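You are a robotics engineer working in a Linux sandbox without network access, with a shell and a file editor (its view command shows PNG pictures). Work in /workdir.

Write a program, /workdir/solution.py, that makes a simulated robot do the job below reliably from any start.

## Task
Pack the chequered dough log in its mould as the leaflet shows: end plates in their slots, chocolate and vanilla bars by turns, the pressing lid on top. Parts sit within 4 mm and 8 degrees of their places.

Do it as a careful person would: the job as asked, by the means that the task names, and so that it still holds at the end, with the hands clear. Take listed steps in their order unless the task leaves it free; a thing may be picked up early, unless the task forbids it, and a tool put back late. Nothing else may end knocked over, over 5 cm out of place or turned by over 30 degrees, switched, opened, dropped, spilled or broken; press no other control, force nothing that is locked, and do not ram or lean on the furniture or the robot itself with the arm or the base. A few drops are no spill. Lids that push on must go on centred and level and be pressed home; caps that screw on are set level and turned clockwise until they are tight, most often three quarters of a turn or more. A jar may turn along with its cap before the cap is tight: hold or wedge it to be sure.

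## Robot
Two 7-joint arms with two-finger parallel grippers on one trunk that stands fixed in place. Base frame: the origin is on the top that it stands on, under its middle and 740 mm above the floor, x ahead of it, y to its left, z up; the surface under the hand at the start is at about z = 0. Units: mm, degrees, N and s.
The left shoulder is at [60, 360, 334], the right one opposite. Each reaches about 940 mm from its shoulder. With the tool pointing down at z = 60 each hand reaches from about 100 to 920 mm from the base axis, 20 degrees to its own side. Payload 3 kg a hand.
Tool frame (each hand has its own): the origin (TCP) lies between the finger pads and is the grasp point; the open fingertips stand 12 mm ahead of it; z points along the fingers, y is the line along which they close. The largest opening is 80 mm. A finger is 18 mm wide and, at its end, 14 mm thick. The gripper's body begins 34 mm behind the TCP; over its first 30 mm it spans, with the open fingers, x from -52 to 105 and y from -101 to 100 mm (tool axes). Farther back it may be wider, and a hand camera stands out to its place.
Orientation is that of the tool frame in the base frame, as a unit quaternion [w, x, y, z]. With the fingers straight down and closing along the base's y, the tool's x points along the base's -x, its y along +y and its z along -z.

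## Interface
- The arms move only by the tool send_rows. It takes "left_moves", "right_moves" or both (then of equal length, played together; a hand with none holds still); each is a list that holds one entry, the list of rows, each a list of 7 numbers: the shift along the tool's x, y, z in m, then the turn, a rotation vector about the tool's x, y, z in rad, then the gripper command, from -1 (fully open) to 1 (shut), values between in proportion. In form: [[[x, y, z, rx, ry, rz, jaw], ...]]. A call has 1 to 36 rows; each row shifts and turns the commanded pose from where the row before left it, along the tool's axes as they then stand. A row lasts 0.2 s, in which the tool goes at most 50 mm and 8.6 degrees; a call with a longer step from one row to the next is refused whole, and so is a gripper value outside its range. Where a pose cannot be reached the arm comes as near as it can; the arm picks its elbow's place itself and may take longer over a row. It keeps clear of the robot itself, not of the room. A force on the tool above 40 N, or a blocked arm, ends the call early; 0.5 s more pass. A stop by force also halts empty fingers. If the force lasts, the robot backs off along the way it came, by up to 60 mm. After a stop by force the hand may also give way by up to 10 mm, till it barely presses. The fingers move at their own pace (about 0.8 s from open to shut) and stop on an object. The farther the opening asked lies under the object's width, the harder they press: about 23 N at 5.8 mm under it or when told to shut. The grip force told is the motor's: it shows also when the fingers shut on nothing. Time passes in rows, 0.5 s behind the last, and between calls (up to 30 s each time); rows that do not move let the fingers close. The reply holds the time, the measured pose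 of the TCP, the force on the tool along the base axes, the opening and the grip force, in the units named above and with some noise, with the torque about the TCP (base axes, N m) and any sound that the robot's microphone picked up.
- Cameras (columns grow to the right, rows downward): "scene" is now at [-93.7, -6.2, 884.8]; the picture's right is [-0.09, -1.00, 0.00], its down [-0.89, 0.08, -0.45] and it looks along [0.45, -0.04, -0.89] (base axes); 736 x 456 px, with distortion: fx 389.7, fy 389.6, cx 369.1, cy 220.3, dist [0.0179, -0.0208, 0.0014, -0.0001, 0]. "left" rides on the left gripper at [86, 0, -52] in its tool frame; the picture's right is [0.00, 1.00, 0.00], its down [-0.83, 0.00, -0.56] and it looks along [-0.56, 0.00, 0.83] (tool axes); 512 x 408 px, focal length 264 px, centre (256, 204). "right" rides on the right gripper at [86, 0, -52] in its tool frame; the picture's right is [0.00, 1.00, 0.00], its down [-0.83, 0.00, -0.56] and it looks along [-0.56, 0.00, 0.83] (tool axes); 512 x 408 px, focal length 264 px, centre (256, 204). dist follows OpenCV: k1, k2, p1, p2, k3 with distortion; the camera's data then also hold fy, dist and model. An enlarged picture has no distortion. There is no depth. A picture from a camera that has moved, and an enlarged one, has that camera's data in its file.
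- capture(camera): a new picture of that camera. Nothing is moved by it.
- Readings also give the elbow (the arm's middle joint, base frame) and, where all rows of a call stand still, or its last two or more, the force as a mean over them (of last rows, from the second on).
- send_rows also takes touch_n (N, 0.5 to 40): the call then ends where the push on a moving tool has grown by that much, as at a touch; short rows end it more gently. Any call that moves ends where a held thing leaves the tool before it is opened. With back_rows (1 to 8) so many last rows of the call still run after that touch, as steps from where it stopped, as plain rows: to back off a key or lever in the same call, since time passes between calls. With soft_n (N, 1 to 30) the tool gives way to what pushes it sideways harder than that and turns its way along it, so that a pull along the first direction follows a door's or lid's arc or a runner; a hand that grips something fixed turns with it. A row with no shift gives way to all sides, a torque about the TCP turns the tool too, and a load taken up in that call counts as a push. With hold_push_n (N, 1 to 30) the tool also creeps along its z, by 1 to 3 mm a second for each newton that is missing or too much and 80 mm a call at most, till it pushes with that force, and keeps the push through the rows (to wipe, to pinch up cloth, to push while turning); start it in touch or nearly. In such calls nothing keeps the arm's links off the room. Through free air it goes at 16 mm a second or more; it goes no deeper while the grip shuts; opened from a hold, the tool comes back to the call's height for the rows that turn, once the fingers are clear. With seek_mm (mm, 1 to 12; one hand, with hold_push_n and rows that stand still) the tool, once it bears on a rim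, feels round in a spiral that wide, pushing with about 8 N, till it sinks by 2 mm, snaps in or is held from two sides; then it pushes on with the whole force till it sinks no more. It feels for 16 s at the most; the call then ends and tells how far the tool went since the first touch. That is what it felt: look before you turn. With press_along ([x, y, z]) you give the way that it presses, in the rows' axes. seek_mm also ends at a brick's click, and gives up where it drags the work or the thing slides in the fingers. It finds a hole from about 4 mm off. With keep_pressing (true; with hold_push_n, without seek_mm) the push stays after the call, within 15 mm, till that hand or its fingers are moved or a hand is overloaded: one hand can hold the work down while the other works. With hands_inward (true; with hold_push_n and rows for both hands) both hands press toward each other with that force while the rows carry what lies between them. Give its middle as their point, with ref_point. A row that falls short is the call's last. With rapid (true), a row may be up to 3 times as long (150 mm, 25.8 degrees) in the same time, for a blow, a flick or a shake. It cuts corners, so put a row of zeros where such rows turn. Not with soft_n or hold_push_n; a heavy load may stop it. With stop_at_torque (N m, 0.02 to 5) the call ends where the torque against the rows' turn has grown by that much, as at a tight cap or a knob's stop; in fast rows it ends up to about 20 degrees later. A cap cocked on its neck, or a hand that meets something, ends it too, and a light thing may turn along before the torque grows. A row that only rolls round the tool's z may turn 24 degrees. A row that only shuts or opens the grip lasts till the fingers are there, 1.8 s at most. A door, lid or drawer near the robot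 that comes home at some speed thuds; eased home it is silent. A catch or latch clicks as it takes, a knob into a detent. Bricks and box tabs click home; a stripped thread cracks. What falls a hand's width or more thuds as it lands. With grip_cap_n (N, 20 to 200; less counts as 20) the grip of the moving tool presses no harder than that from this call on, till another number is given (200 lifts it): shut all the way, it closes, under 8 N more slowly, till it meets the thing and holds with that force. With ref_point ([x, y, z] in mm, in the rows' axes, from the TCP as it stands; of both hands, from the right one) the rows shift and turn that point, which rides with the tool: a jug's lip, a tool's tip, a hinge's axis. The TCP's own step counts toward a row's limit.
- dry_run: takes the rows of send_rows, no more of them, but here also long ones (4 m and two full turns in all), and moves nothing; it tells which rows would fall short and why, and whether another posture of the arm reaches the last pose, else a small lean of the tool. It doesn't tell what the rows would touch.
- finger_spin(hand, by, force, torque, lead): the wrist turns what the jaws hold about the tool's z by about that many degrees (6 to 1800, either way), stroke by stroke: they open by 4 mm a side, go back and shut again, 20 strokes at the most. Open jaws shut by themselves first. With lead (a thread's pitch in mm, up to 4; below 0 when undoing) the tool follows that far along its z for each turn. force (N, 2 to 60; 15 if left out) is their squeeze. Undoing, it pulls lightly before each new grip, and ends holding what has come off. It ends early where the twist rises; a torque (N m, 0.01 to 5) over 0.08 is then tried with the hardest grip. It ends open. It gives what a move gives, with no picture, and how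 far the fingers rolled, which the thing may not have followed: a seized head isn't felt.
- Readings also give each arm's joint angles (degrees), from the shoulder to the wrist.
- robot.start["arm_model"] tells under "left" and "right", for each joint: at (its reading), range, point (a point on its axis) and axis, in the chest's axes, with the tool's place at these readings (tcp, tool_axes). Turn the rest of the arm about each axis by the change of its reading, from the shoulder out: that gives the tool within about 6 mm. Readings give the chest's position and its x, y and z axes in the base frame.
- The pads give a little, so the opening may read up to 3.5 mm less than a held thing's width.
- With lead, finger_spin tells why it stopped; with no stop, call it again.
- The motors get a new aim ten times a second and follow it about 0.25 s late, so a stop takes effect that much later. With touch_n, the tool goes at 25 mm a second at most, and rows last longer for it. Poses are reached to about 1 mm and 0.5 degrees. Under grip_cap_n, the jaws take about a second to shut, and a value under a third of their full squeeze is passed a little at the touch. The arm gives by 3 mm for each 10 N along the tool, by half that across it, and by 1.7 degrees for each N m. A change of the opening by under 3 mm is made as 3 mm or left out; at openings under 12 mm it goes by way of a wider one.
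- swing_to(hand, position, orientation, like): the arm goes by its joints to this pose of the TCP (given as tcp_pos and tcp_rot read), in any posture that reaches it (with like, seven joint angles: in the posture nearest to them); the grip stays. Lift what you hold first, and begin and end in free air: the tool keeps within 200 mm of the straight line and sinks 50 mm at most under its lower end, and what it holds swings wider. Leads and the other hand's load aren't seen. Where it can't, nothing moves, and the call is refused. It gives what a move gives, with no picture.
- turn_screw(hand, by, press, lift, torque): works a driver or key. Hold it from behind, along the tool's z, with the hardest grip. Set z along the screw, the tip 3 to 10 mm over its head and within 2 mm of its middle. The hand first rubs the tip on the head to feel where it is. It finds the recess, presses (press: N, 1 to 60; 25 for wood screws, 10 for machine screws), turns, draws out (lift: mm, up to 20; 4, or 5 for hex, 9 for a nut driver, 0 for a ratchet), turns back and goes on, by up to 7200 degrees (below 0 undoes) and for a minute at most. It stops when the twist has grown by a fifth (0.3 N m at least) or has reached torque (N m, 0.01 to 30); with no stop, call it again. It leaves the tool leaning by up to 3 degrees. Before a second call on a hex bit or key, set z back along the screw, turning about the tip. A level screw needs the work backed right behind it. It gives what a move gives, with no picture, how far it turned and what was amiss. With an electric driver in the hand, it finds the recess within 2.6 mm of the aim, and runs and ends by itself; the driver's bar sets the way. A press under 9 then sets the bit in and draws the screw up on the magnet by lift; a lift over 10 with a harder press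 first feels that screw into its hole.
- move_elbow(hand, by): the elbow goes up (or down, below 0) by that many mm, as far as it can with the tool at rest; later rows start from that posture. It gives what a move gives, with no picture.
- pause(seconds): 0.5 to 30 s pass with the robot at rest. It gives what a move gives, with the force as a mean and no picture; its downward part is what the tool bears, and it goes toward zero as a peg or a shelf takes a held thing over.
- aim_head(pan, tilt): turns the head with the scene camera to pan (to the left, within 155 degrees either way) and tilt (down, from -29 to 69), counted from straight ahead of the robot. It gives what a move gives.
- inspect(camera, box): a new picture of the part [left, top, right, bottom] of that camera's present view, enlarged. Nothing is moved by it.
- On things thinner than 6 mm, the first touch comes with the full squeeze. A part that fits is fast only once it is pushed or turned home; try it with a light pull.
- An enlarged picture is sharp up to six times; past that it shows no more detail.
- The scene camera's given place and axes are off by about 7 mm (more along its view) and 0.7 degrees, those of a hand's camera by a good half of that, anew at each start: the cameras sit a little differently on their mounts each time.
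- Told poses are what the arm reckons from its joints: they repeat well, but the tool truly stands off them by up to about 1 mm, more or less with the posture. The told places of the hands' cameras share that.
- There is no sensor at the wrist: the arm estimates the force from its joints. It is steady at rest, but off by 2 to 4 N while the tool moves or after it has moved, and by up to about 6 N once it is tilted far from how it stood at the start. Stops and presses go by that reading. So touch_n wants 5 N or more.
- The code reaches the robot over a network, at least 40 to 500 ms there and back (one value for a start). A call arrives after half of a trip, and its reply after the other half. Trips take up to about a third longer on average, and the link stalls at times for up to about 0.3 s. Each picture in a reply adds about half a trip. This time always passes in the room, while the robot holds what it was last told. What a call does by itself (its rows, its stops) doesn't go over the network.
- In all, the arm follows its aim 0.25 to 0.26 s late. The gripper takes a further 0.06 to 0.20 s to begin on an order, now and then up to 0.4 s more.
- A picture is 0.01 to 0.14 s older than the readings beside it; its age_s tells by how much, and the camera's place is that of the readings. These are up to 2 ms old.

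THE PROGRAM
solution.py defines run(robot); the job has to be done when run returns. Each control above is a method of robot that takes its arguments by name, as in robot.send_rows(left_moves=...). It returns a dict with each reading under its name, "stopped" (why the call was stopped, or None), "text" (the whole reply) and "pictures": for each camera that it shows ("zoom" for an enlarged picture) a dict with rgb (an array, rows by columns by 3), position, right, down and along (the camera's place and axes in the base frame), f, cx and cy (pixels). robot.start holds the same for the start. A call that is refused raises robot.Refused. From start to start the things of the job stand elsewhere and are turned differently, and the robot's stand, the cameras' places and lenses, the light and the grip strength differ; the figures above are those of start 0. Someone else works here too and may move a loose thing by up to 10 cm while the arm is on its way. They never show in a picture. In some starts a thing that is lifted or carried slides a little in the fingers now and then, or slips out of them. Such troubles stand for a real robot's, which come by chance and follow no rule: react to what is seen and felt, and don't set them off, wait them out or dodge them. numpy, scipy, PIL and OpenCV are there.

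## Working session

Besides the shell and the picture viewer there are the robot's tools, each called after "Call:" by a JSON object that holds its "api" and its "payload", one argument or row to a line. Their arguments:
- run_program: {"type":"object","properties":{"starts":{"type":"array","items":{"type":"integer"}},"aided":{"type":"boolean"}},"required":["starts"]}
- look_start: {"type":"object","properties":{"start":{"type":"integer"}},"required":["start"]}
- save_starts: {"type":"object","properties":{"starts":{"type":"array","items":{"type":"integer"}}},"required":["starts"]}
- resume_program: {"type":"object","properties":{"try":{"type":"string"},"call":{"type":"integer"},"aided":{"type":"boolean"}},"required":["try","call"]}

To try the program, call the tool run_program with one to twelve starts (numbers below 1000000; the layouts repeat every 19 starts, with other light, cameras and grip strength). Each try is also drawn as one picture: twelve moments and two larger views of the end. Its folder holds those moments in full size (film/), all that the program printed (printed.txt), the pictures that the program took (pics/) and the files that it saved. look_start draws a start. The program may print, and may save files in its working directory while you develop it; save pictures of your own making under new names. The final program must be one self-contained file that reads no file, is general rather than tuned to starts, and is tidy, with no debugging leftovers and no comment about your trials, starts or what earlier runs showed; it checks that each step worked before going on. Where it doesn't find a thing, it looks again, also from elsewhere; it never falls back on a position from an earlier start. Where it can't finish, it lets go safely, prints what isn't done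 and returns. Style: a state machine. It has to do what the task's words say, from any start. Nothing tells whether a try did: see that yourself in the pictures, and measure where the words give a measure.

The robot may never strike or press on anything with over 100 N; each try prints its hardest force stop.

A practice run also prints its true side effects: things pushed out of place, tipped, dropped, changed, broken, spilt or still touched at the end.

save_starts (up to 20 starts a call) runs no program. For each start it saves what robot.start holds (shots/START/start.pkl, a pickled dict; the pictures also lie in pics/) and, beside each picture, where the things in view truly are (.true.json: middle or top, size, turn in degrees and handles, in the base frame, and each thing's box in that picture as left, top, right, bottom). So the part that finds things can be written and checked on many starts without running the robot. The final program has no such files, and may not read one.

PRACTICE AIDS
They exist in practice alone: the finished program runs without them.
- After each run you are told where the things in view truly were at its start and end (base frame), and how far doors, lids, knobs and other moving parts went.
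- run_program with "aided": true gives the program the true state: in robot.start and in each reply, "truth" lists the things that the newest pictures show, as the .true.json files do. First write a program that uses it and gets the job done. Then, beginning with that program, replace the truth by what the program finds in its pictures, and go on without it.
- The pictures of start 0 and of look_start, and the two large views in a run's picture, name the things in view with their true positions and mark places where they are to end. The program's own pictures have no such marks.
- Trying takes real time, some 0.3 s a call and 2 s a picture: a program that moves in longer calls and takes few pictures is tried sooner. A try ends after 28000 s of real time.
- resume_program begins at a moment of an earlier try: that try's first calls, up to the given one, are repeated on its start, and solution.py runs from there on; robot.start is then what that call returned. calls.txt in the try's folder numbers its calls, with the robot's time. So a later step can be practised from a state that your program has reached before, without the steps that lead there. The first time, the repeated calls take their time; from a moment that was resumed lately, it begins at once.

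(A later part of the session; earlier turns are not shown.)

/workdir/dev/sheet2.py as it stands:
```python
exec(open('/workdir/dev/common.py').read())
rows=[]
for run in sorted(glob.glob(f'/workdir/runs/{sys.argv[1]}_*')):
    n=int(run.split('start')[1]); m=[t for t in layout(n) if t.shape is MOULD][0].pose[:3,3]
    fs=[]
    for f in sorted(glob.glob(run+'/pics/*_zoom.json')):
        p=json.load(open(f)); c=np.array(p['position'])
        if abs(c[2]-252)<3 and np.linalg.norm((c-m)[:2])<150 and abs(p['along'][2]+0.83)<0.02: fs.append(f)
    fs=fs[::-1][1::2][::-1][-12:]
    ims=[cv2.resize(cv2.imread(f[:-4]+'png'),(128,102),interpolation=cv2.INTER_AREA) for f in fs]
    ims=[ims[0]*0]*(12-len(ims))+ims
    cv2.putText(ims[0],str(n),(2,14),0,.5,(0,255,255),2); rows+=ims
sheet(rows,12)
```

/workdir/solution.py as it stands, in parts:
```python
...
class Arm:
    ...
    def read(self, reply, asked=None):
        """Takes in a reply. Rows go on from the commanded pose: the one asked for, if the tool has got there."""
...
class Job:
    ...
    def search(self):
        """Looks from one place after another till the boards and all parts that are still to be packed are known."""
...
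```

Call:
{"api": "run_program", "payload": {
  "starts": [503117,81264,740903,229458,915572,367021,654389,142736,488850,33195,871644,596207]
}}

```text
start 503117: the program ran to its end; ended at 896 s after 511 calls; force stops 0; side effects: none; picture: runs/049_start503117/film.png
truly, at the start (base frame, mm): chocolate dough bar middle [247.0, 354.0, 19.0], turned 98.0 degrees; vanilla dough bar middle [309.0, -181.0, 19.0], turned -6.0 degrees; chocolate dough bar middle [310.0, 258.0, 19.0], turned -98.0 degrees; vanilla dough bar middle [303.0, -234.0, 19.0], turned -6.0 degrees; chocolate dough bar middle [367.0, 256.0, 19.0], turned -89.0 degrees; vanilla dough bar middle [297.0, -287.0, 19.0], turned -6.0 degrees; chocolate dough bar middle [419.0, 260.0, 19.0], turned -105.0 degrees; vanilla dough bar middle [216.0, -363.0, 17.0], turned 49.0 degrees; chocolate dough bar middle [472.0, 244.0, 19.0], turned -104.0 degrees; end plate middle [403.0, -327.0, 51.0], turned -96.0 degrees; end plate middle [463.0, -334.0, 51.0], turned -96.0 degrees; pressing lid middle [448.0, -204.0, 28.0], turned 117.0 degrees; leaflet middle [632.0, 33.0, 133.0], turned -89.0 degrees; mould parts board middle [370.0, -268.0, 12.0], turned -96.0 degrees; log mould middle [370.0, 0.0, 43.0], turned -90.0 degrees; dough bar board middle [359.0, 251.0, 5.0], turned -98.0 degrees
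truly, at the end (base frame, mm): chocolate dough bar middle [351.0, 0.0, 65.0], turned 90.0 degrees; vanilla dough bar middle [351.0, 0.0, 47.0], turned 90.0 degrees; chocolate dough bar middle [351.0, 1.0, 29.0], turned -90.0 degrees; chocolate dough bar middle [370.0, 0.0, 47.0], turned -89.0 degrees; chocolate dough bar middle [389.0, 0.0, 29.0], turned -90.0 degrees; chocolate dough bar middle [388.0, 1.0, 65.0], turned -90.0 degrees; end plate middle [370.0, -65.0, 61.0], turned 0.0 degrees; end plate middle [371.0, 65.0, 61.0], turned 180.0 degrees; pressing lid middle [370.0, 0.0, 92.0], turned 90.0 degrees
setback in approach: the left arm finds no way
setback in approach: the right arm finds no way
the log is packed

start 81264: the program ran to its end; ended at 767 s after 533 calls; force stops 0; side effects: none; picture: runs/049_start81264/film.png
truly, at the start (base frame, mm): chocolate dough bar middle [220.0, 239.0, 18.0], turned 108.0 degrees; vanilla dough bar middle [261.0, -195.0, 18.0], turned -73.0 degrees; chocolate dough bar middle [303.0, 222.0, 19.0], turned -95.0 degrees; vanilla dough bar middle [305.0, -285.0, 19.0], turned -3.0 degrees; chocolate dough bar middle [365.0, 269.0, 19.0], turned -102.0 degrees; vanilla dough bar middle [302.0, -339.0, 19.0], turned -3.0 degrees; chocolate dough bar middle [403.0, 212.0, 19.0], turned -95.0 degrees; vanilla dough bar middle [322.0, -422.0, 19.0], turned -177.0 degrees; chocolate dough bar middle [471.0, 280.0, 19.0], turned 79.0 degrees; end plate middle [411.0, -373.0, 51.0], turned -93.0 degrees; end plate middle [471.0, -376.0, 51.0], turned -93.0 degrees; pressing lid middle [445.0, -265.0, 28.0], turned -3.0 degrees; leaflet middle [642.0, 10.0, 133.0], turned -86.0 degrees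; mould parts board middle [374.0, -316.0, 12.0], turned -93.0 degrees; log mould middle [370.0, -50.0, 43.0], turned -90.0 degrees; dough bar board middle [353.0, 217.0, 5.0], turned -95.0 degrees
truly, at the end (base frame, mm): chocolate dough bar middle [351.0, -48.0, 65.0], turned 90.0 degrees; vanilla dough bar middle [352.0, -51.0, 47.0], turned -90.0 degrees; vanilla dough bar middle [371.0, -51.0, 29.0], turned 90.0 degrees; chocolate dough bar middle [352.0, -50.0, 29.0], turned -91.0 degrees; chocolate dough bar middle [389.0, -50.0, 29.0], turned -90.0 degrees; end plate middle [370.0, -115.0, 61.0], turned 0.0 degrees; end plate middle [371.0, 15.0, 61.0], turned 180.0 degrees; pressing lid middle [370.0, -51.0, 92.0], turned 90.0 degrees
setback in bring: the chocolate bar has slipped
setback in grasp: the chocolate bar has slipped
setback in lower: the vanilla bar has slid too far in the fingers
the log is packed

start 740903: the program ran to its end; ended at 677 s after 472 calls; force stops 0; side effects: none; picture: runs/049_start740903/film.png
truly, at the start (base frame, mm): chocolate dough bar middle [243.0, 231.0, 19.0], turned -109.0 degrees; vanilla dough bar middle [290.0, -130.0, 19.0], turned 0.0 degrees; chocolate dough bar middle [287.0, 370.0, 19.0], turned -110.0 degrees; vanilla dough bar middle [249.0, -172.0, 19.0], turned -8.0 degrees; chocolate dough bar middle [368.0, 327.0, 19.0], turned -93.0 degrees; vanilla dough bar middle [232.0, -246.0, 19.0], turned 165.0 degrees; chocolate dough bar middle [430.0, 265.0, 19.0], turned 61.0 degrees; vanilla dough bar middle [315.0, -315.0, 19.0], turned 18.0 degrees; chocolate dough bar middle [499.0, 400.0, 19.0], turned 38.0 degrees; end plate middle [400.0, -265.0, 51.0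], turned -90.0 degrees; end plate middle [460.0, -265.0, 51.0], turned -90.0 degrees; pressing lid middle [398.0, -116.0, 28.0], turned -85.0 degrees; leaflet middle [632.0, 17.0, 133.0], turned -87.0 degrees; dough bar board middle [368.0, 327.0, 5.0], turned -93.0 degrees; mould parts board middle [360.0, -210.0, 12.0], turned -90.0 degrees; log mould middle [370.0, 50.0, 43.0], turned -90.0 degrees
truly, at the end (base frame, mm): chocolate dough bar middle [352.0, 49.0, 65.0], turned -90.0 degrees; vanilla dough bar middle [351.0, 50.0, 47.0], turned -90.0 degrees; chocolate dough bar middle [352.0, 50.0, 29.0], turned 90.0 degrees; chocolate dough bar middle [389.0, 50.0, 29.0], turned -90.0 degrees; end plate middle [371.0, -14.0, 61.0], turned 1.0 degrees; end plate middle [370.0, 114.0, 61.0], turned 0.0 degrees; pressing lid middle [370.0, 49.0, 92.0], turned -90.0 degrees
the log is packed

start 229458: the program ran to its end; ended at 620 s after 454 calls; force stops 0; side effects: none; picture: runs/049_start229458/film.png
truly, at the start (base frame, mm): chocolate dough bar middle [256.0, 284.0, 19.0], turned -123.0 degrees; vanilla dough bar middle [238.0, -219.0, 19.0], turned 156.0 degrees; chocolate dough bar middle [312.0, 197.0, 19.0], turned -96.0 degrees; vanilla dough bar middle [290.0, -283.0, 19.0], turned 0.0 degrees; chocolate dough bar middle [361.0, 192.0, 19.0], turned -96.0 degrees; vanilla dough bar middle [298.0, -339.0, 19.0], turned 176.0 degrees; chocolate dough bar middle [411.0, 186.0, 19.0], turned -96.0 degrees; vanilla dough bar middle [255.0, -426.0, 18.0], turned -103.0 degrees; chocolate dough bar middle [501.0, 233.0, 18.0], turned -142.0 degrees; end plate middle [400.0, -365.0, 51.0], turned -90.0 degrees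; end plate middle [460.0, -365.0, 51.0], turned -90.0 degrees; pressing lid middle [446.0, -226.0, 28.0], turned 9.0 degrees; leaflet middle [636.0, -65.0, 133.0], turned -88.0 degrees; mould parts board middle [360.0, -310.0, 12.0], turned -90.0 degrees; dough bar board middle [361.0, 192.0, 5.0], turned -96.0 degrees; log mould middle [370.0, -50.0, 43.0], turned -90.0 degrees
truly, at the end (base frame, mm): chocolate dough bar middle [351.0, -49.0, 65.0], turned -90.0 degrees; chocolate dough bar middle [352.0, -50.0, 29.0], turned -90.0 degrees; vanilla dough bar middle [351.0, -51.0, 47.0], turned -90.0 degrees; chocolate dough bar middle [389.0, -51.0, 65.0], turned 90.0 degrees; end plate middle [371.0, -115.0, 61.0], turned 0.0 degrees; end plate middle [371.0, 15.0, 61.0], turned -180.0 degrees; pressing lid middle [369.0, -50.0, 92.0], turned 90.0 degrees
the log is packed

start 915572: the program ran to its end; ended at 649 s after 461 calls; force stops 0; side effects: none; picture: runs/049_start915572/film.png
truly, at the start (base frame, mm): chocolate dough bar middle [262.0, 254.0, 19.0], turned -74.0 degrees; vanilla dough bar middle [292.0, -94.0, 19.0], turned -18.0 degrees; chocolate dough bar middle [319.0, 328.0, 19.0], turned -94.0 degrees; vanilla dough bar middle [274.0, -172.0, 19.0], turned -4.0 degrees; chocolate dough bar middle [372.0, 232.0, 19.0], turned -180.0 degrees; vanilla dough bar middle [271.0, -226.0, 19.0], turned -4.0 degrees; chocolate dough bar middle [419.0, 321.0, 19.0], turned -94.0 degrees; vanilla dough bar middle [259.0, -312.0, 19.0], turned 88.0 degrees; chocolate dough bar middle [488.0, 198.0, 18.0], turned 99.0 degrees; end plate middle [379.0, -261.0, 51.0], turned -94.0 degrees; end plate middle [439.0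, -265.0, 51.0], turned -94.0 degrees; pressing lid middle [418.0, -175.0, 28.0], turned 167.0 degrees; leaflet middle [656.0, 74.0, 133.0], turned -91.0 degrees; mould parts board middle [342.0, -203.0, 12.0], turned -94.0 degrees; dough bar board middle [369.0, 324.0, 5.0], turned -94.0 degrees; log mould middle [370.0, 50.0, 43.0], turned -90.0 degrees
truly, at the end (base frame, mm): chocolate dough bar middle [369.0, 48.0, 47.0], turned -90.0 degrees; chocolate dough bar middle [351.0, 50.0, 65.0], turned 90.0 degrees; vanilla dough bar middle [351.0, 49.0, 47.0], turned 90.0 degrees; chocolate dough bar middle [352.0, 49.0, 29.0], turned 90.0 degrees; end plate middle [370.0, -15.0, 61.0], turned 0.0 degrees; end plate middle [369.0, 114.0, 61.0], turned 0.0 degrees; pressing lid middle [370.0, 49.0, 92.0], turned 90.0 degrees
setback in close_in: the right hand has no room at the chocolate bar
the log is packed

start 367021: the program ran to its end; ended at 975 s after 507 calls; force stops 0; side effects: none; picture: runs/049_start367021/film.png
truly, at the start (base frame, mm): chocolate dough bar middle [243.0, 231.0, 19.0], turned -109.0 degrees; vanilla dough bar middle [290.0, -130.0, 19.0], turned 0.0 degrees; chocolate dough bar middle [287.0, 370.0, 19.0], turned -110.0 degrees; vanilla dough bar middle [249.0, -172.0, 19.0], turned -8.0 degrees; chocolate dough bar middle [368.0, 327.0, 19.0], turned -93.0 degrees; vanilla dough bar middle [232.0, -246.0, 19.0], turned 165.0 degrees; chocolate dough bar middle [430.0, 265.0, 19.0], turned 61.0 degrees; vanilla dough bar middle [315.0, -315.0, 19.0], turned 18.0 degrees; chocolate dough bar middle [499.0, 400.0, 19.0], turned 38.0 degrees; end plate middle [400.0, -265.0, 51.0], turned -90.0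 degrees; end plate middle [460.0, -265.0, 51.0], turned -90.0 degrees; pressing lid middle [398.0, -116.0, 28.0], turned -85.0 degrees; leaflet middle [632.0, 17.0, 133.0], turned -87.0 degrees; mould parts board middle [360.0, -210.0, 12.0], turned -90.0 degrees; dough bar board middle [368.0, 327.0, 5.0], turned -93.0 degrees; log mould middle [370.0, 50.0, 43.0], turned -90.0 degrees
truly, at the end (base frame, mm): chocolate dough bar middle [351.0, 50.0, 65.0], turned -90.0 degrees; vanilla dough bar middle [389.0, 50.0, 47.0], turned 90.0 degrees; vanilla dough bar middle [352.0, 49.0, 47.0], turned -90.0 degrees; chocolate dough bar middle [351.0, 49.0, 29.0], turned 90.0 degrees; vanilla dough bar middle [369.0, 49.0, 65.0], turned -91.0 degrees; chocolate dough bar middle [389.0, 50.0, 29.0], turned -90.0 degrees; end plate middle [370.0, -14.0, 61.0], turned 0.0 degrees; end plate middle [369.0, 115.0, 61.0], turned -180.0 degrees; pressing lid middle [370.0, 50.0, 92.0], turned -90.0 degrees
the log is packed

start 654389: the program ran to its end; ended at 686 s after 448 calls; force stops 0; side effects: none; picture: runs/049_start654389/film.png
truly, at the start (base frame, mm): chocolate dough bar middle [256.0, 257.0, 19.0], turned -75.0 degrees; vanilla dough bar middle [243.0, -96.0, 9.0], turned -175.0 degrees; chocolate dough bar middle [277.0, 386.0, 19.0], turned -141.0 degrees; vanilla dough bar middle [294.0, -198.0, 19.0], turned 5.0 degrees; chocolate dough bar middle [360.0, 320.0, 19.0], turned -92.0 degrees; vanilla dough bar middle [299.0, -252.0, 19.0], turned 5.0 degrees; chocolate dough bar middle [410.0, 318.0, 19.0], turned -92.0 degrees; vanilla dough bar middle [307.0, -321.0, 19.0], turned 151.0 degrees; chocolate dough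 bar middle [438.0, 209.0, 19.0], turned -29.0 degrees; end plate middle [411.0, -270.0, 51.0], turned -85.0 degrees; end plate middle [471.0, -264.0, 51.0], turned -85.0 degrees; pressing lid middle [401.0, -96.0, 26.0], turned -161.0 degrees; dough bar board middle [360.0, 320.0, 5.0], turned -92.0 degrees; leaflet middle [651.0, 127.0, 133.0], turned -89.0 degrees; mould parts board middle [366.0, -219.0, 12.0], turned -85.0 degrees; log mould middle [370.0, 50.0, 43.0], turned -90.0 degrees
truly, at the end (base frame, mm): chocolate dough bar middle [351.0, 49.0, 29.0], turned -90.0 degrees; vanilla dough bar middle [351.0, 50.0, 47.0], turned 90.0 degrees; chocolate dough bar middle [370.0, 51.0, 47.0], turned -90.0 degrees; chocolate dough bar middle [389.0, 50.0, 29.0], turned 90.0 degrees; chocolate dough bar middle [351.0, 50.0, 65.0], turned -90.0 degrees; end plate middle [369.0, -15.0, 61.0], turned 0.0 degrees; end plate middle [370.0, 114.0, 61.0], turned 0.0 degrees; pressing lid middle [370.0, 50.0, 92.0], turned -90.0 degrees
setback in close_in: the chocolate bar is no longer where it was
the log is packed

start 142736: the program ran to its end; ended at 638 s after 473 calls; force stops 0; side effects: none; picture: runs/049_start142736/film.png
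truly, at the start (base frame, mm): chocolate dough bar middle [272.0, 234.0, 19.0], turned -97.0 degrees; vanilla dough bar middle [300.0, -215.0, 19.0], turned -9.0 degrees; chocolate dough bar middle [321.0, 228.0, 19.0], turned -97.0 degrees; vanilla dough bar middle [292.0, -267.0, 19.0], turned -9.0 degrees; chocolate dough bar middle [371.0, 222.0, 19.0], turned -97.0 degrees; vanilla dough bar middle [284.0, -321.0, 19.0], turned -9.0 degrees; chocolate dough bar middle [429.0, 143.0, 19.0], turned -94.0 degrees; vanilla dough bar middle [265.0, -399.0, 19.0], turned -171.0 degrees; chocolate dough bar middle [474.0, 278.0, 19.0], turned -157.0 degrees; end plate middle [389.0, -365.0, 51.0], turned -99.0 degrees; end plate middle [448.0, -374.0, 51.0], turned -99.0 degrees; pressing lid middle [433.0, -260.0, 28.0], turned -9.0 degrees; leaflet middle [641.0, -83.0, 133.0], turned -93.0 degrees; mould parts board middle [357.0, -304.0, 12.0], turned -99.0 degrees; log mould middle [370.0, -50.0, 43.0], turned -90.0 degrees; dough bar board middle [371.0, 222.0, 5.0], turned -97.0 degrees
truly, at the end (base frame, mm): chocolate dough bar middle [389.0, -51.0, 65.0], turned -90.0 degrees; vanilla dough bar middle [389.0, -52.0, 47.0], turned -90.0 degrees; chocolate dough bar middle [352.0, -50.0, 65.0], turned -90.0 degrees; vanilla dough bar middle [351.0, -51.0, 47.0], turned 90.0 degrees; chocolate dough bar middle [351.0, -51.0, 29.0], turned 90.0 degrees; end plate middle [370.0, -115.0, 61.0], turned -180.0 degrees; end plate middle [371.0, 15.0, 61.0], turned -180.0 degrees; pressing lid middle [370.0, -50.0, 92.0], turned -90.0 degrees
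setback in bring: the vanilla bar has slipped
the log is packed

start 488850: the program ran to its end; ended at 688 s after 476 calls; force stops 0; side effects: none; picture: runs/049_start488850/film.png
truly, at the start (base frame, mm): chocolate dough bar middle [205.0, 240.0, 9.0], turned -87.0 degrees; vanilla dough bar middle [238.0, -237.0, 19.0], turned -110.0 degrees; chocolate dough bar middle [312.0, 189.0, 19.0], turned -86.0 degrees; vanilla dough bar middle [284.0, -315.0, 19.0], turned 13.0 degrees; chocolate dough bar middle [362.0, 192.0, 19.0], turned -86.0 degrees; vanilla dough bar middle [296.0, -367.0, 19.0], turned 13.0 degrees; chocolate dough bar middle [412.0, 195.0, 19.0], turned -86.0 degrees; vanilla dough bar middle [308.0, -419.0, 19.0], turned 13.0 degrees; chocolate dough bar middle [456.0, 231.0, 19.0], turned 101.0 degrees; end plate middle [409.0, -369.0, 51.0], turned -77.0 degrees; end plate middle [468.0, -355.0, 51.0], turned -77.0 degrees; pressing lid middle [433.0, -278.0, 28.0], turned 12.0 degrees; leaflet middle [638.0, 7.0, 133.0], turned -86.0 degrees; dough bar board middle [362.0, 192.0, 5.0], turned -86.0 degrees; mould parts board middle [358.0, -325.0, 12.0], turned -77.0 degrees; log mould middle [370.0, -50.0, 43.0], turned -90.0 degrees
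truly, at the end (base frame, mm): chocolate dough bar middle [352.0, -50.0, 65.0], turned -90.0 degrees; chocolate dough bar middle [389.0, -50.0, 65.0], turned -90.0 degrees; vanilla dough bar middle [352.0, -51.0, 47.0], turned -90.0 degrees; chocolate dough bar middle [351.0, -50.0, 29.0], turned 90.0 degrees; chocolate dough bar middle [388.0, -51.0, 29.0], turned -89.0 degrees; end plate middle [371.0, -114.0, 61.0], turned 0.0 degrees; end plate middle [369.0, 15.0, 61.0], turned 0.0 degrees; pressing lid middle [370.0, -50.0, 92.0], turned 90.0 degrees
setback in close_in: the chocolate bar is no longer where it was
the log is packed

start 33195: the program ran to its end; ended at 1030 s after 677 calls; force stops 0; side effects: none; picture: runs/049_start33195/film.png
truly, at the start (base frame, mm): chocolate dough bar middle [270.0, 112.0, 9.0], turned -176.0 degrees; vanilla dough bar middle [222.0, -207.0, 19.0], turned -166.0 degrees; chocolate dough bar middle [304.0, 244.0, 19.0], turned -84.0 degrees; vanilla dough bar middle [289.0, -280.0, 19.0], turned 3.0 degrees; chocolate dough bar middle [353.0, 249.0, 19.0], turned -84.0 degrees; vanilla dough bar middle [291.0, -334.0, 19.0], turned 3.0 degrees; chocolate dough bar middle [384.0, 270.0, 19.0], turned -84.0 degrees; vanilla dough bar middle [222.0, -423.0, 9.0], turned -90.0 degrees; chocolate dough bar middle [462.0, 260.0, 19.0], turned -84.0 degrees; end plate middle [402.0, -357.0, 51.0], turned -87.0 degrees; end plate middle [462.0, -354.0, 51.0], turned -87.0 degrees; pressing lid middle [400.0, -227.0, 28.0], turned 95.0 degrees; leaflet middle [639.0, -43.0, 133.0], turned -96.0 degrees; mould parts board middle [360.0, -304.0, 12.0], turned -87.0 degrees; log mould middle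 [370.0, -50.0, 43.0], turned -90.0 degrees; dough bar board middle [353.0, 249.0, 5.0], turned -84.0 degrees
truly, at the end (base frame, mm): vanilla dough bar middle [352.0, -50.0, 47.0], turned 90.0 degrees; chocolate dough bar middle [351.0, -49.0, 29.0], turned -90.0 degrees; chocolate dough bar middle [352.0, -49.0, 65.0], turned -90.0 degrees; vanilla dough bar middle [389.0, -51.0, 47.0], turned 90.0 degrees; chocolate dough bar middle [388.0, -51.0, 29.0], turned 90.0 degrees; end plate middle [371.0, -115.0, 61.0], turned 0.0 degrees; end plate middle [370.0, 15.0, 61.0], turned 0.0 degrees; pressing lid middle [370.0, -50.0, 92.0], turned 90.0 degrees
setback in close_in: the chocolate bar is no longer where it was
setback in grasp: the chocolate bar has slipped
setback in grasp: the chocolate bar has slipped
setback in approach: the right hand has no room at the vanilla bar
the log is packed

start 871644: the program ran to its end; ended at 841 s after 510 calls; force stops 0; side effects: none; picture: runs/049_start871644/film.png
truly, at the start (base frame, mm): chocolate dough bar middle [262.0, 254.0, 19.0], turned -74.0 degrees; vanilla dough bar middle [292.0, -94.0, 19.0], turned -18.0 degrees; chocolate dough bar middle [319.0, 328.0, 19.0], turned -94.0 degrees; vanilla dough bar middle [274.0, -172.0, 19.0], turned -4.0 degrees; chocolate dough bar middle [372.0, 232.0, 19.0], turned -180.0 degrees; vanilla dough bar middle [271.0, -226.0, 19.0], turned -4.0 degrees; chocolate dough bar middle [419.0, 321.0, 19.0], turned -94.0 degrees; vanilla dough bar middle [259.0, -312.0, 19.0], turned 88.0 degrees; chocolate dough bar middle [488.0, 198.0, 18.0], turned 99.0 degrees; end plate middle [379.0, -261.0, 51.0], turned -94.0 degrees; end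 plate middle [439.0, -265.0, 51.0], turned -94.0 degrees; pressing lid middle [418.0, -175.0, 28.0], turned 167.0 degrees; leaflet middle [656.0, 74.0, 133.0], turned -91.0 degrees; mould parts board middle [342.0, -203.0, 12.0], turned -94.0 degrees; log mould middle [370.0, 50.0, 43.0], turned -90.0 degrees; dough bar board middle [369.0, 324.0, 5.0], turned -94.0 degrees
truly, at the end (base frame, mm): chocolate dough bar middle [351.0, 49.0, 29.0], turned -90.0 degrees; chocolate dough bar middle [352.0, 50.0, 65.0], turned 90.0 degrees; vanilla dough bar middle [351.0, 50.0, 47.0], turned -90.0 degrees; end plate middle [371.0, -15.0, 61.0], turned 0.0 degrees; end plate middle [369.0, 114.0, 61.0], turned 0.0 degrees; pressing lid middle [370.0, 49.0, 92.0], turned 90.0 degrees
setback in close_in: the chocolate bar is no longer where it was
the log is packed

start 596207: the program ran to its end; ended at 594 s after 422 calls; force stops 0; side effects: none; picture: runs/049_start596207/film.png
truly, at the start (base frame, mm): chocolate dough bar middle [252.0, 273.0, 19.0], turned 100.0 degrees; vanilla dough bar middle [276.0, -247.0, 19.0], turned 6.0 degrees; chocolate dough bar middle [309.0, 243.0, 19.0], turned -84.0 degrees; vanilla dough bar middle [282.0, -300.0, 19.0], turned 6.0 degrees; chocolate dough bar middle [358.0, 248.0, 19.0], turned -84.0 degrees; vanilla dough bar middle [255.0, -351.0, 19.0], turned -2.0 degrees; chocolate dough bar middle [408.0, 253.0, 19.0], turned -84.0 degrees; vanilla dough bar middle [294.0, -406.0, 19.0], turned 6.0 degrees; chocolate dough bar middle [476.0, 239.0, 19.0], turned 94.0 degrees; end plate middle [401.0, -369.0, 51.0], turned -84.0 degrees; end plate middle [460.0, -363.0, 51.0], turned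 -84.0 degrees; pressing lid middle [401.0, -255.0, 28.0], turned 86.0 degrees; leaflet middle [615.0, -85.0, 133.0], turned -90.0 degrees; mould parts board middle [355.0, -319.0, 12.0], turned -84.0 degrees; log mould middle [370.0, -50.0, 43.0], turned -90.0 degrees
truly, at the end (base frame, mm): chocolate dough bar middle [351.0, -49.0, 65.0], turned -90.0 degrees; vanilla dough bar middle [351.0, -51.0, 47.0], turned 90.0 degrees; chocolate dough bar middle [352.0, -50.0, 29.0], turned -90.0 degrees; vanilla dough bar middle [370.0, -49.0, 65.0], turned 90.0 degrees; end plate middle [371.0, -114.0, 61.0], turned 0.0 degrees; end plate middle [369.0, 14.0, 61.0], turned 0.0 degrees; pressing lid middle [370.0, -50.0, 92.0], turned 90.0 degrees
setback in approach: the left arm finds no way
the log is packed
```

```bash
cd /workdir && python dev/sheet2.py 049 && cmp solution.py runs/049_start596207/solution.py && python - <<'E'
import glob,re
c={k:set() for k in ('slip','left tool','touch','gone','arm','packed')}
runs=sorted(glob.glob('/workdir/runs/04[6789]_*'))
for r in runs:
    t=open(r+'/printed.txt').read()
    for k,p in (('slip','slipped|slid too far|keep still|left the tool'),('left tool','left the tool'),('touch','force on the tool'),('gone','no longer where'),('arm','no way|no room|fell short'),('packed','the log is packed')):
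        if re.search(p,t): c[k].add(r)
print(len(runs),{k:len(v) for k,v in c.items()})
print('layouts',len({int(r.split('start')[1])%19 for r in runs}))
E
```

```text
48 {'slip': 12, 'left tool': 7, 'touch': 4, 'gone': 15, 'arm': 13, 'packed': 48}
layouts 19
```

View /workdir/dev/a.png

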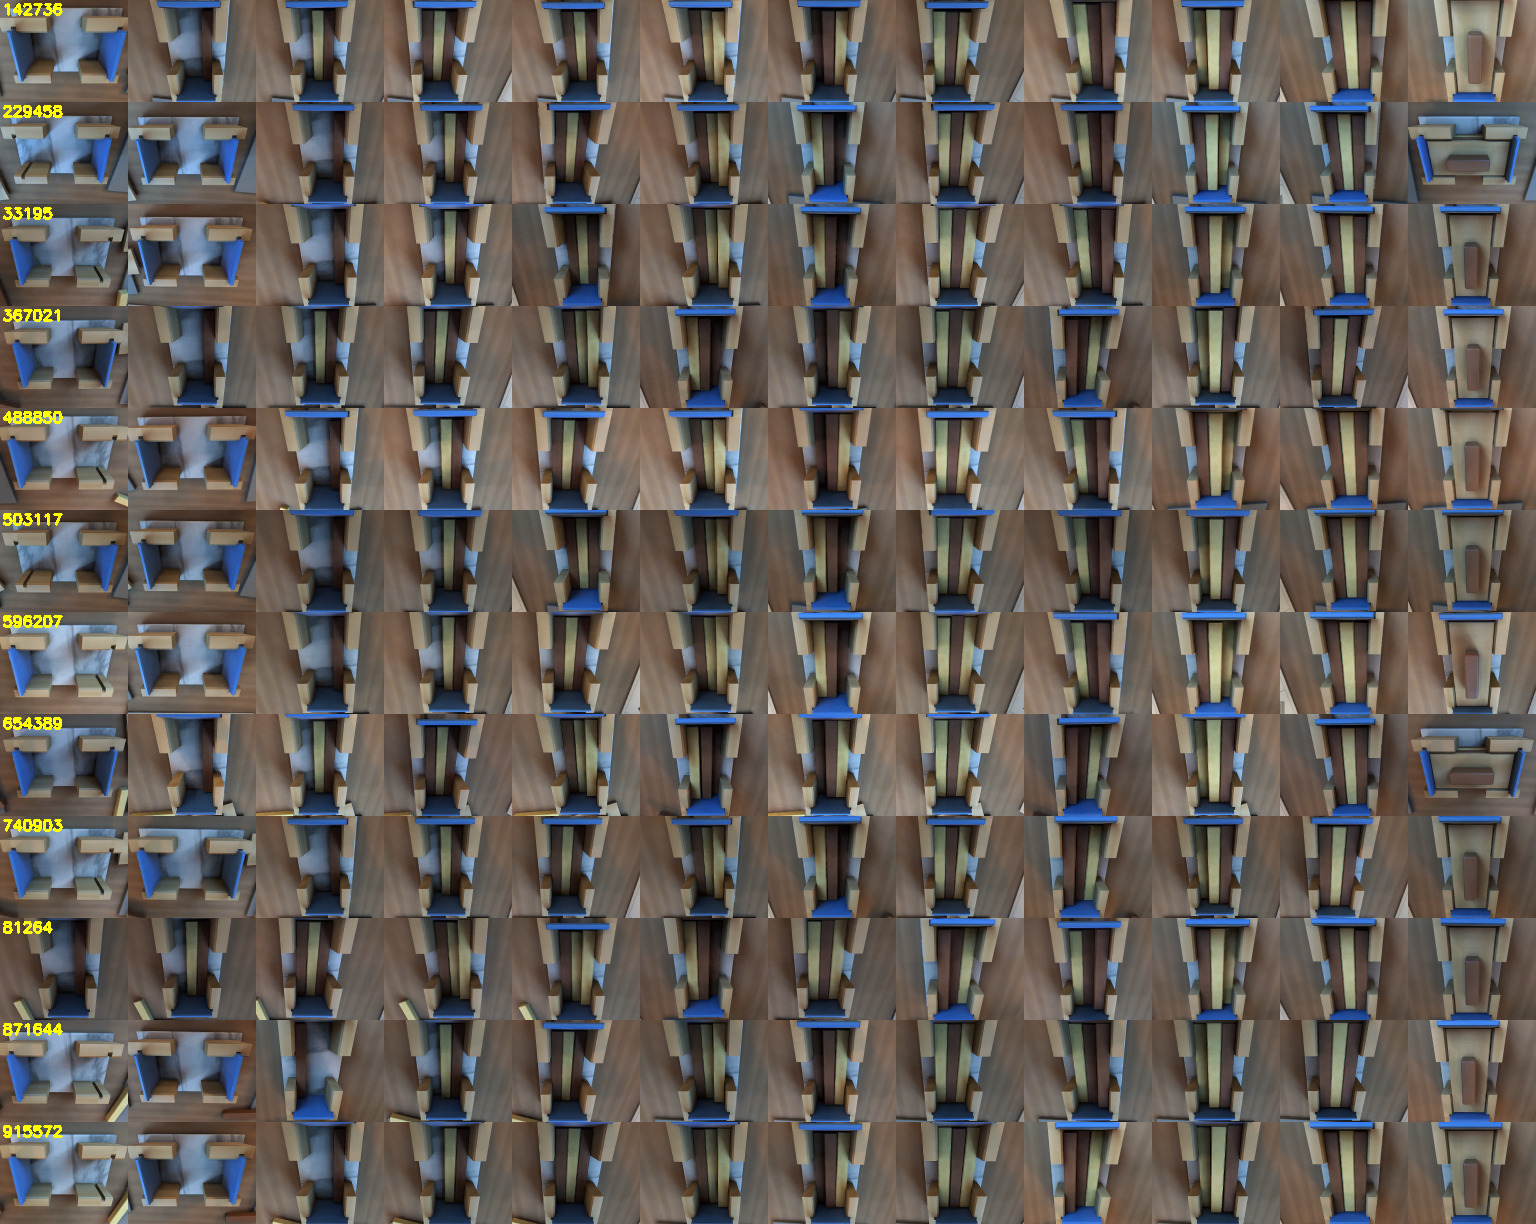

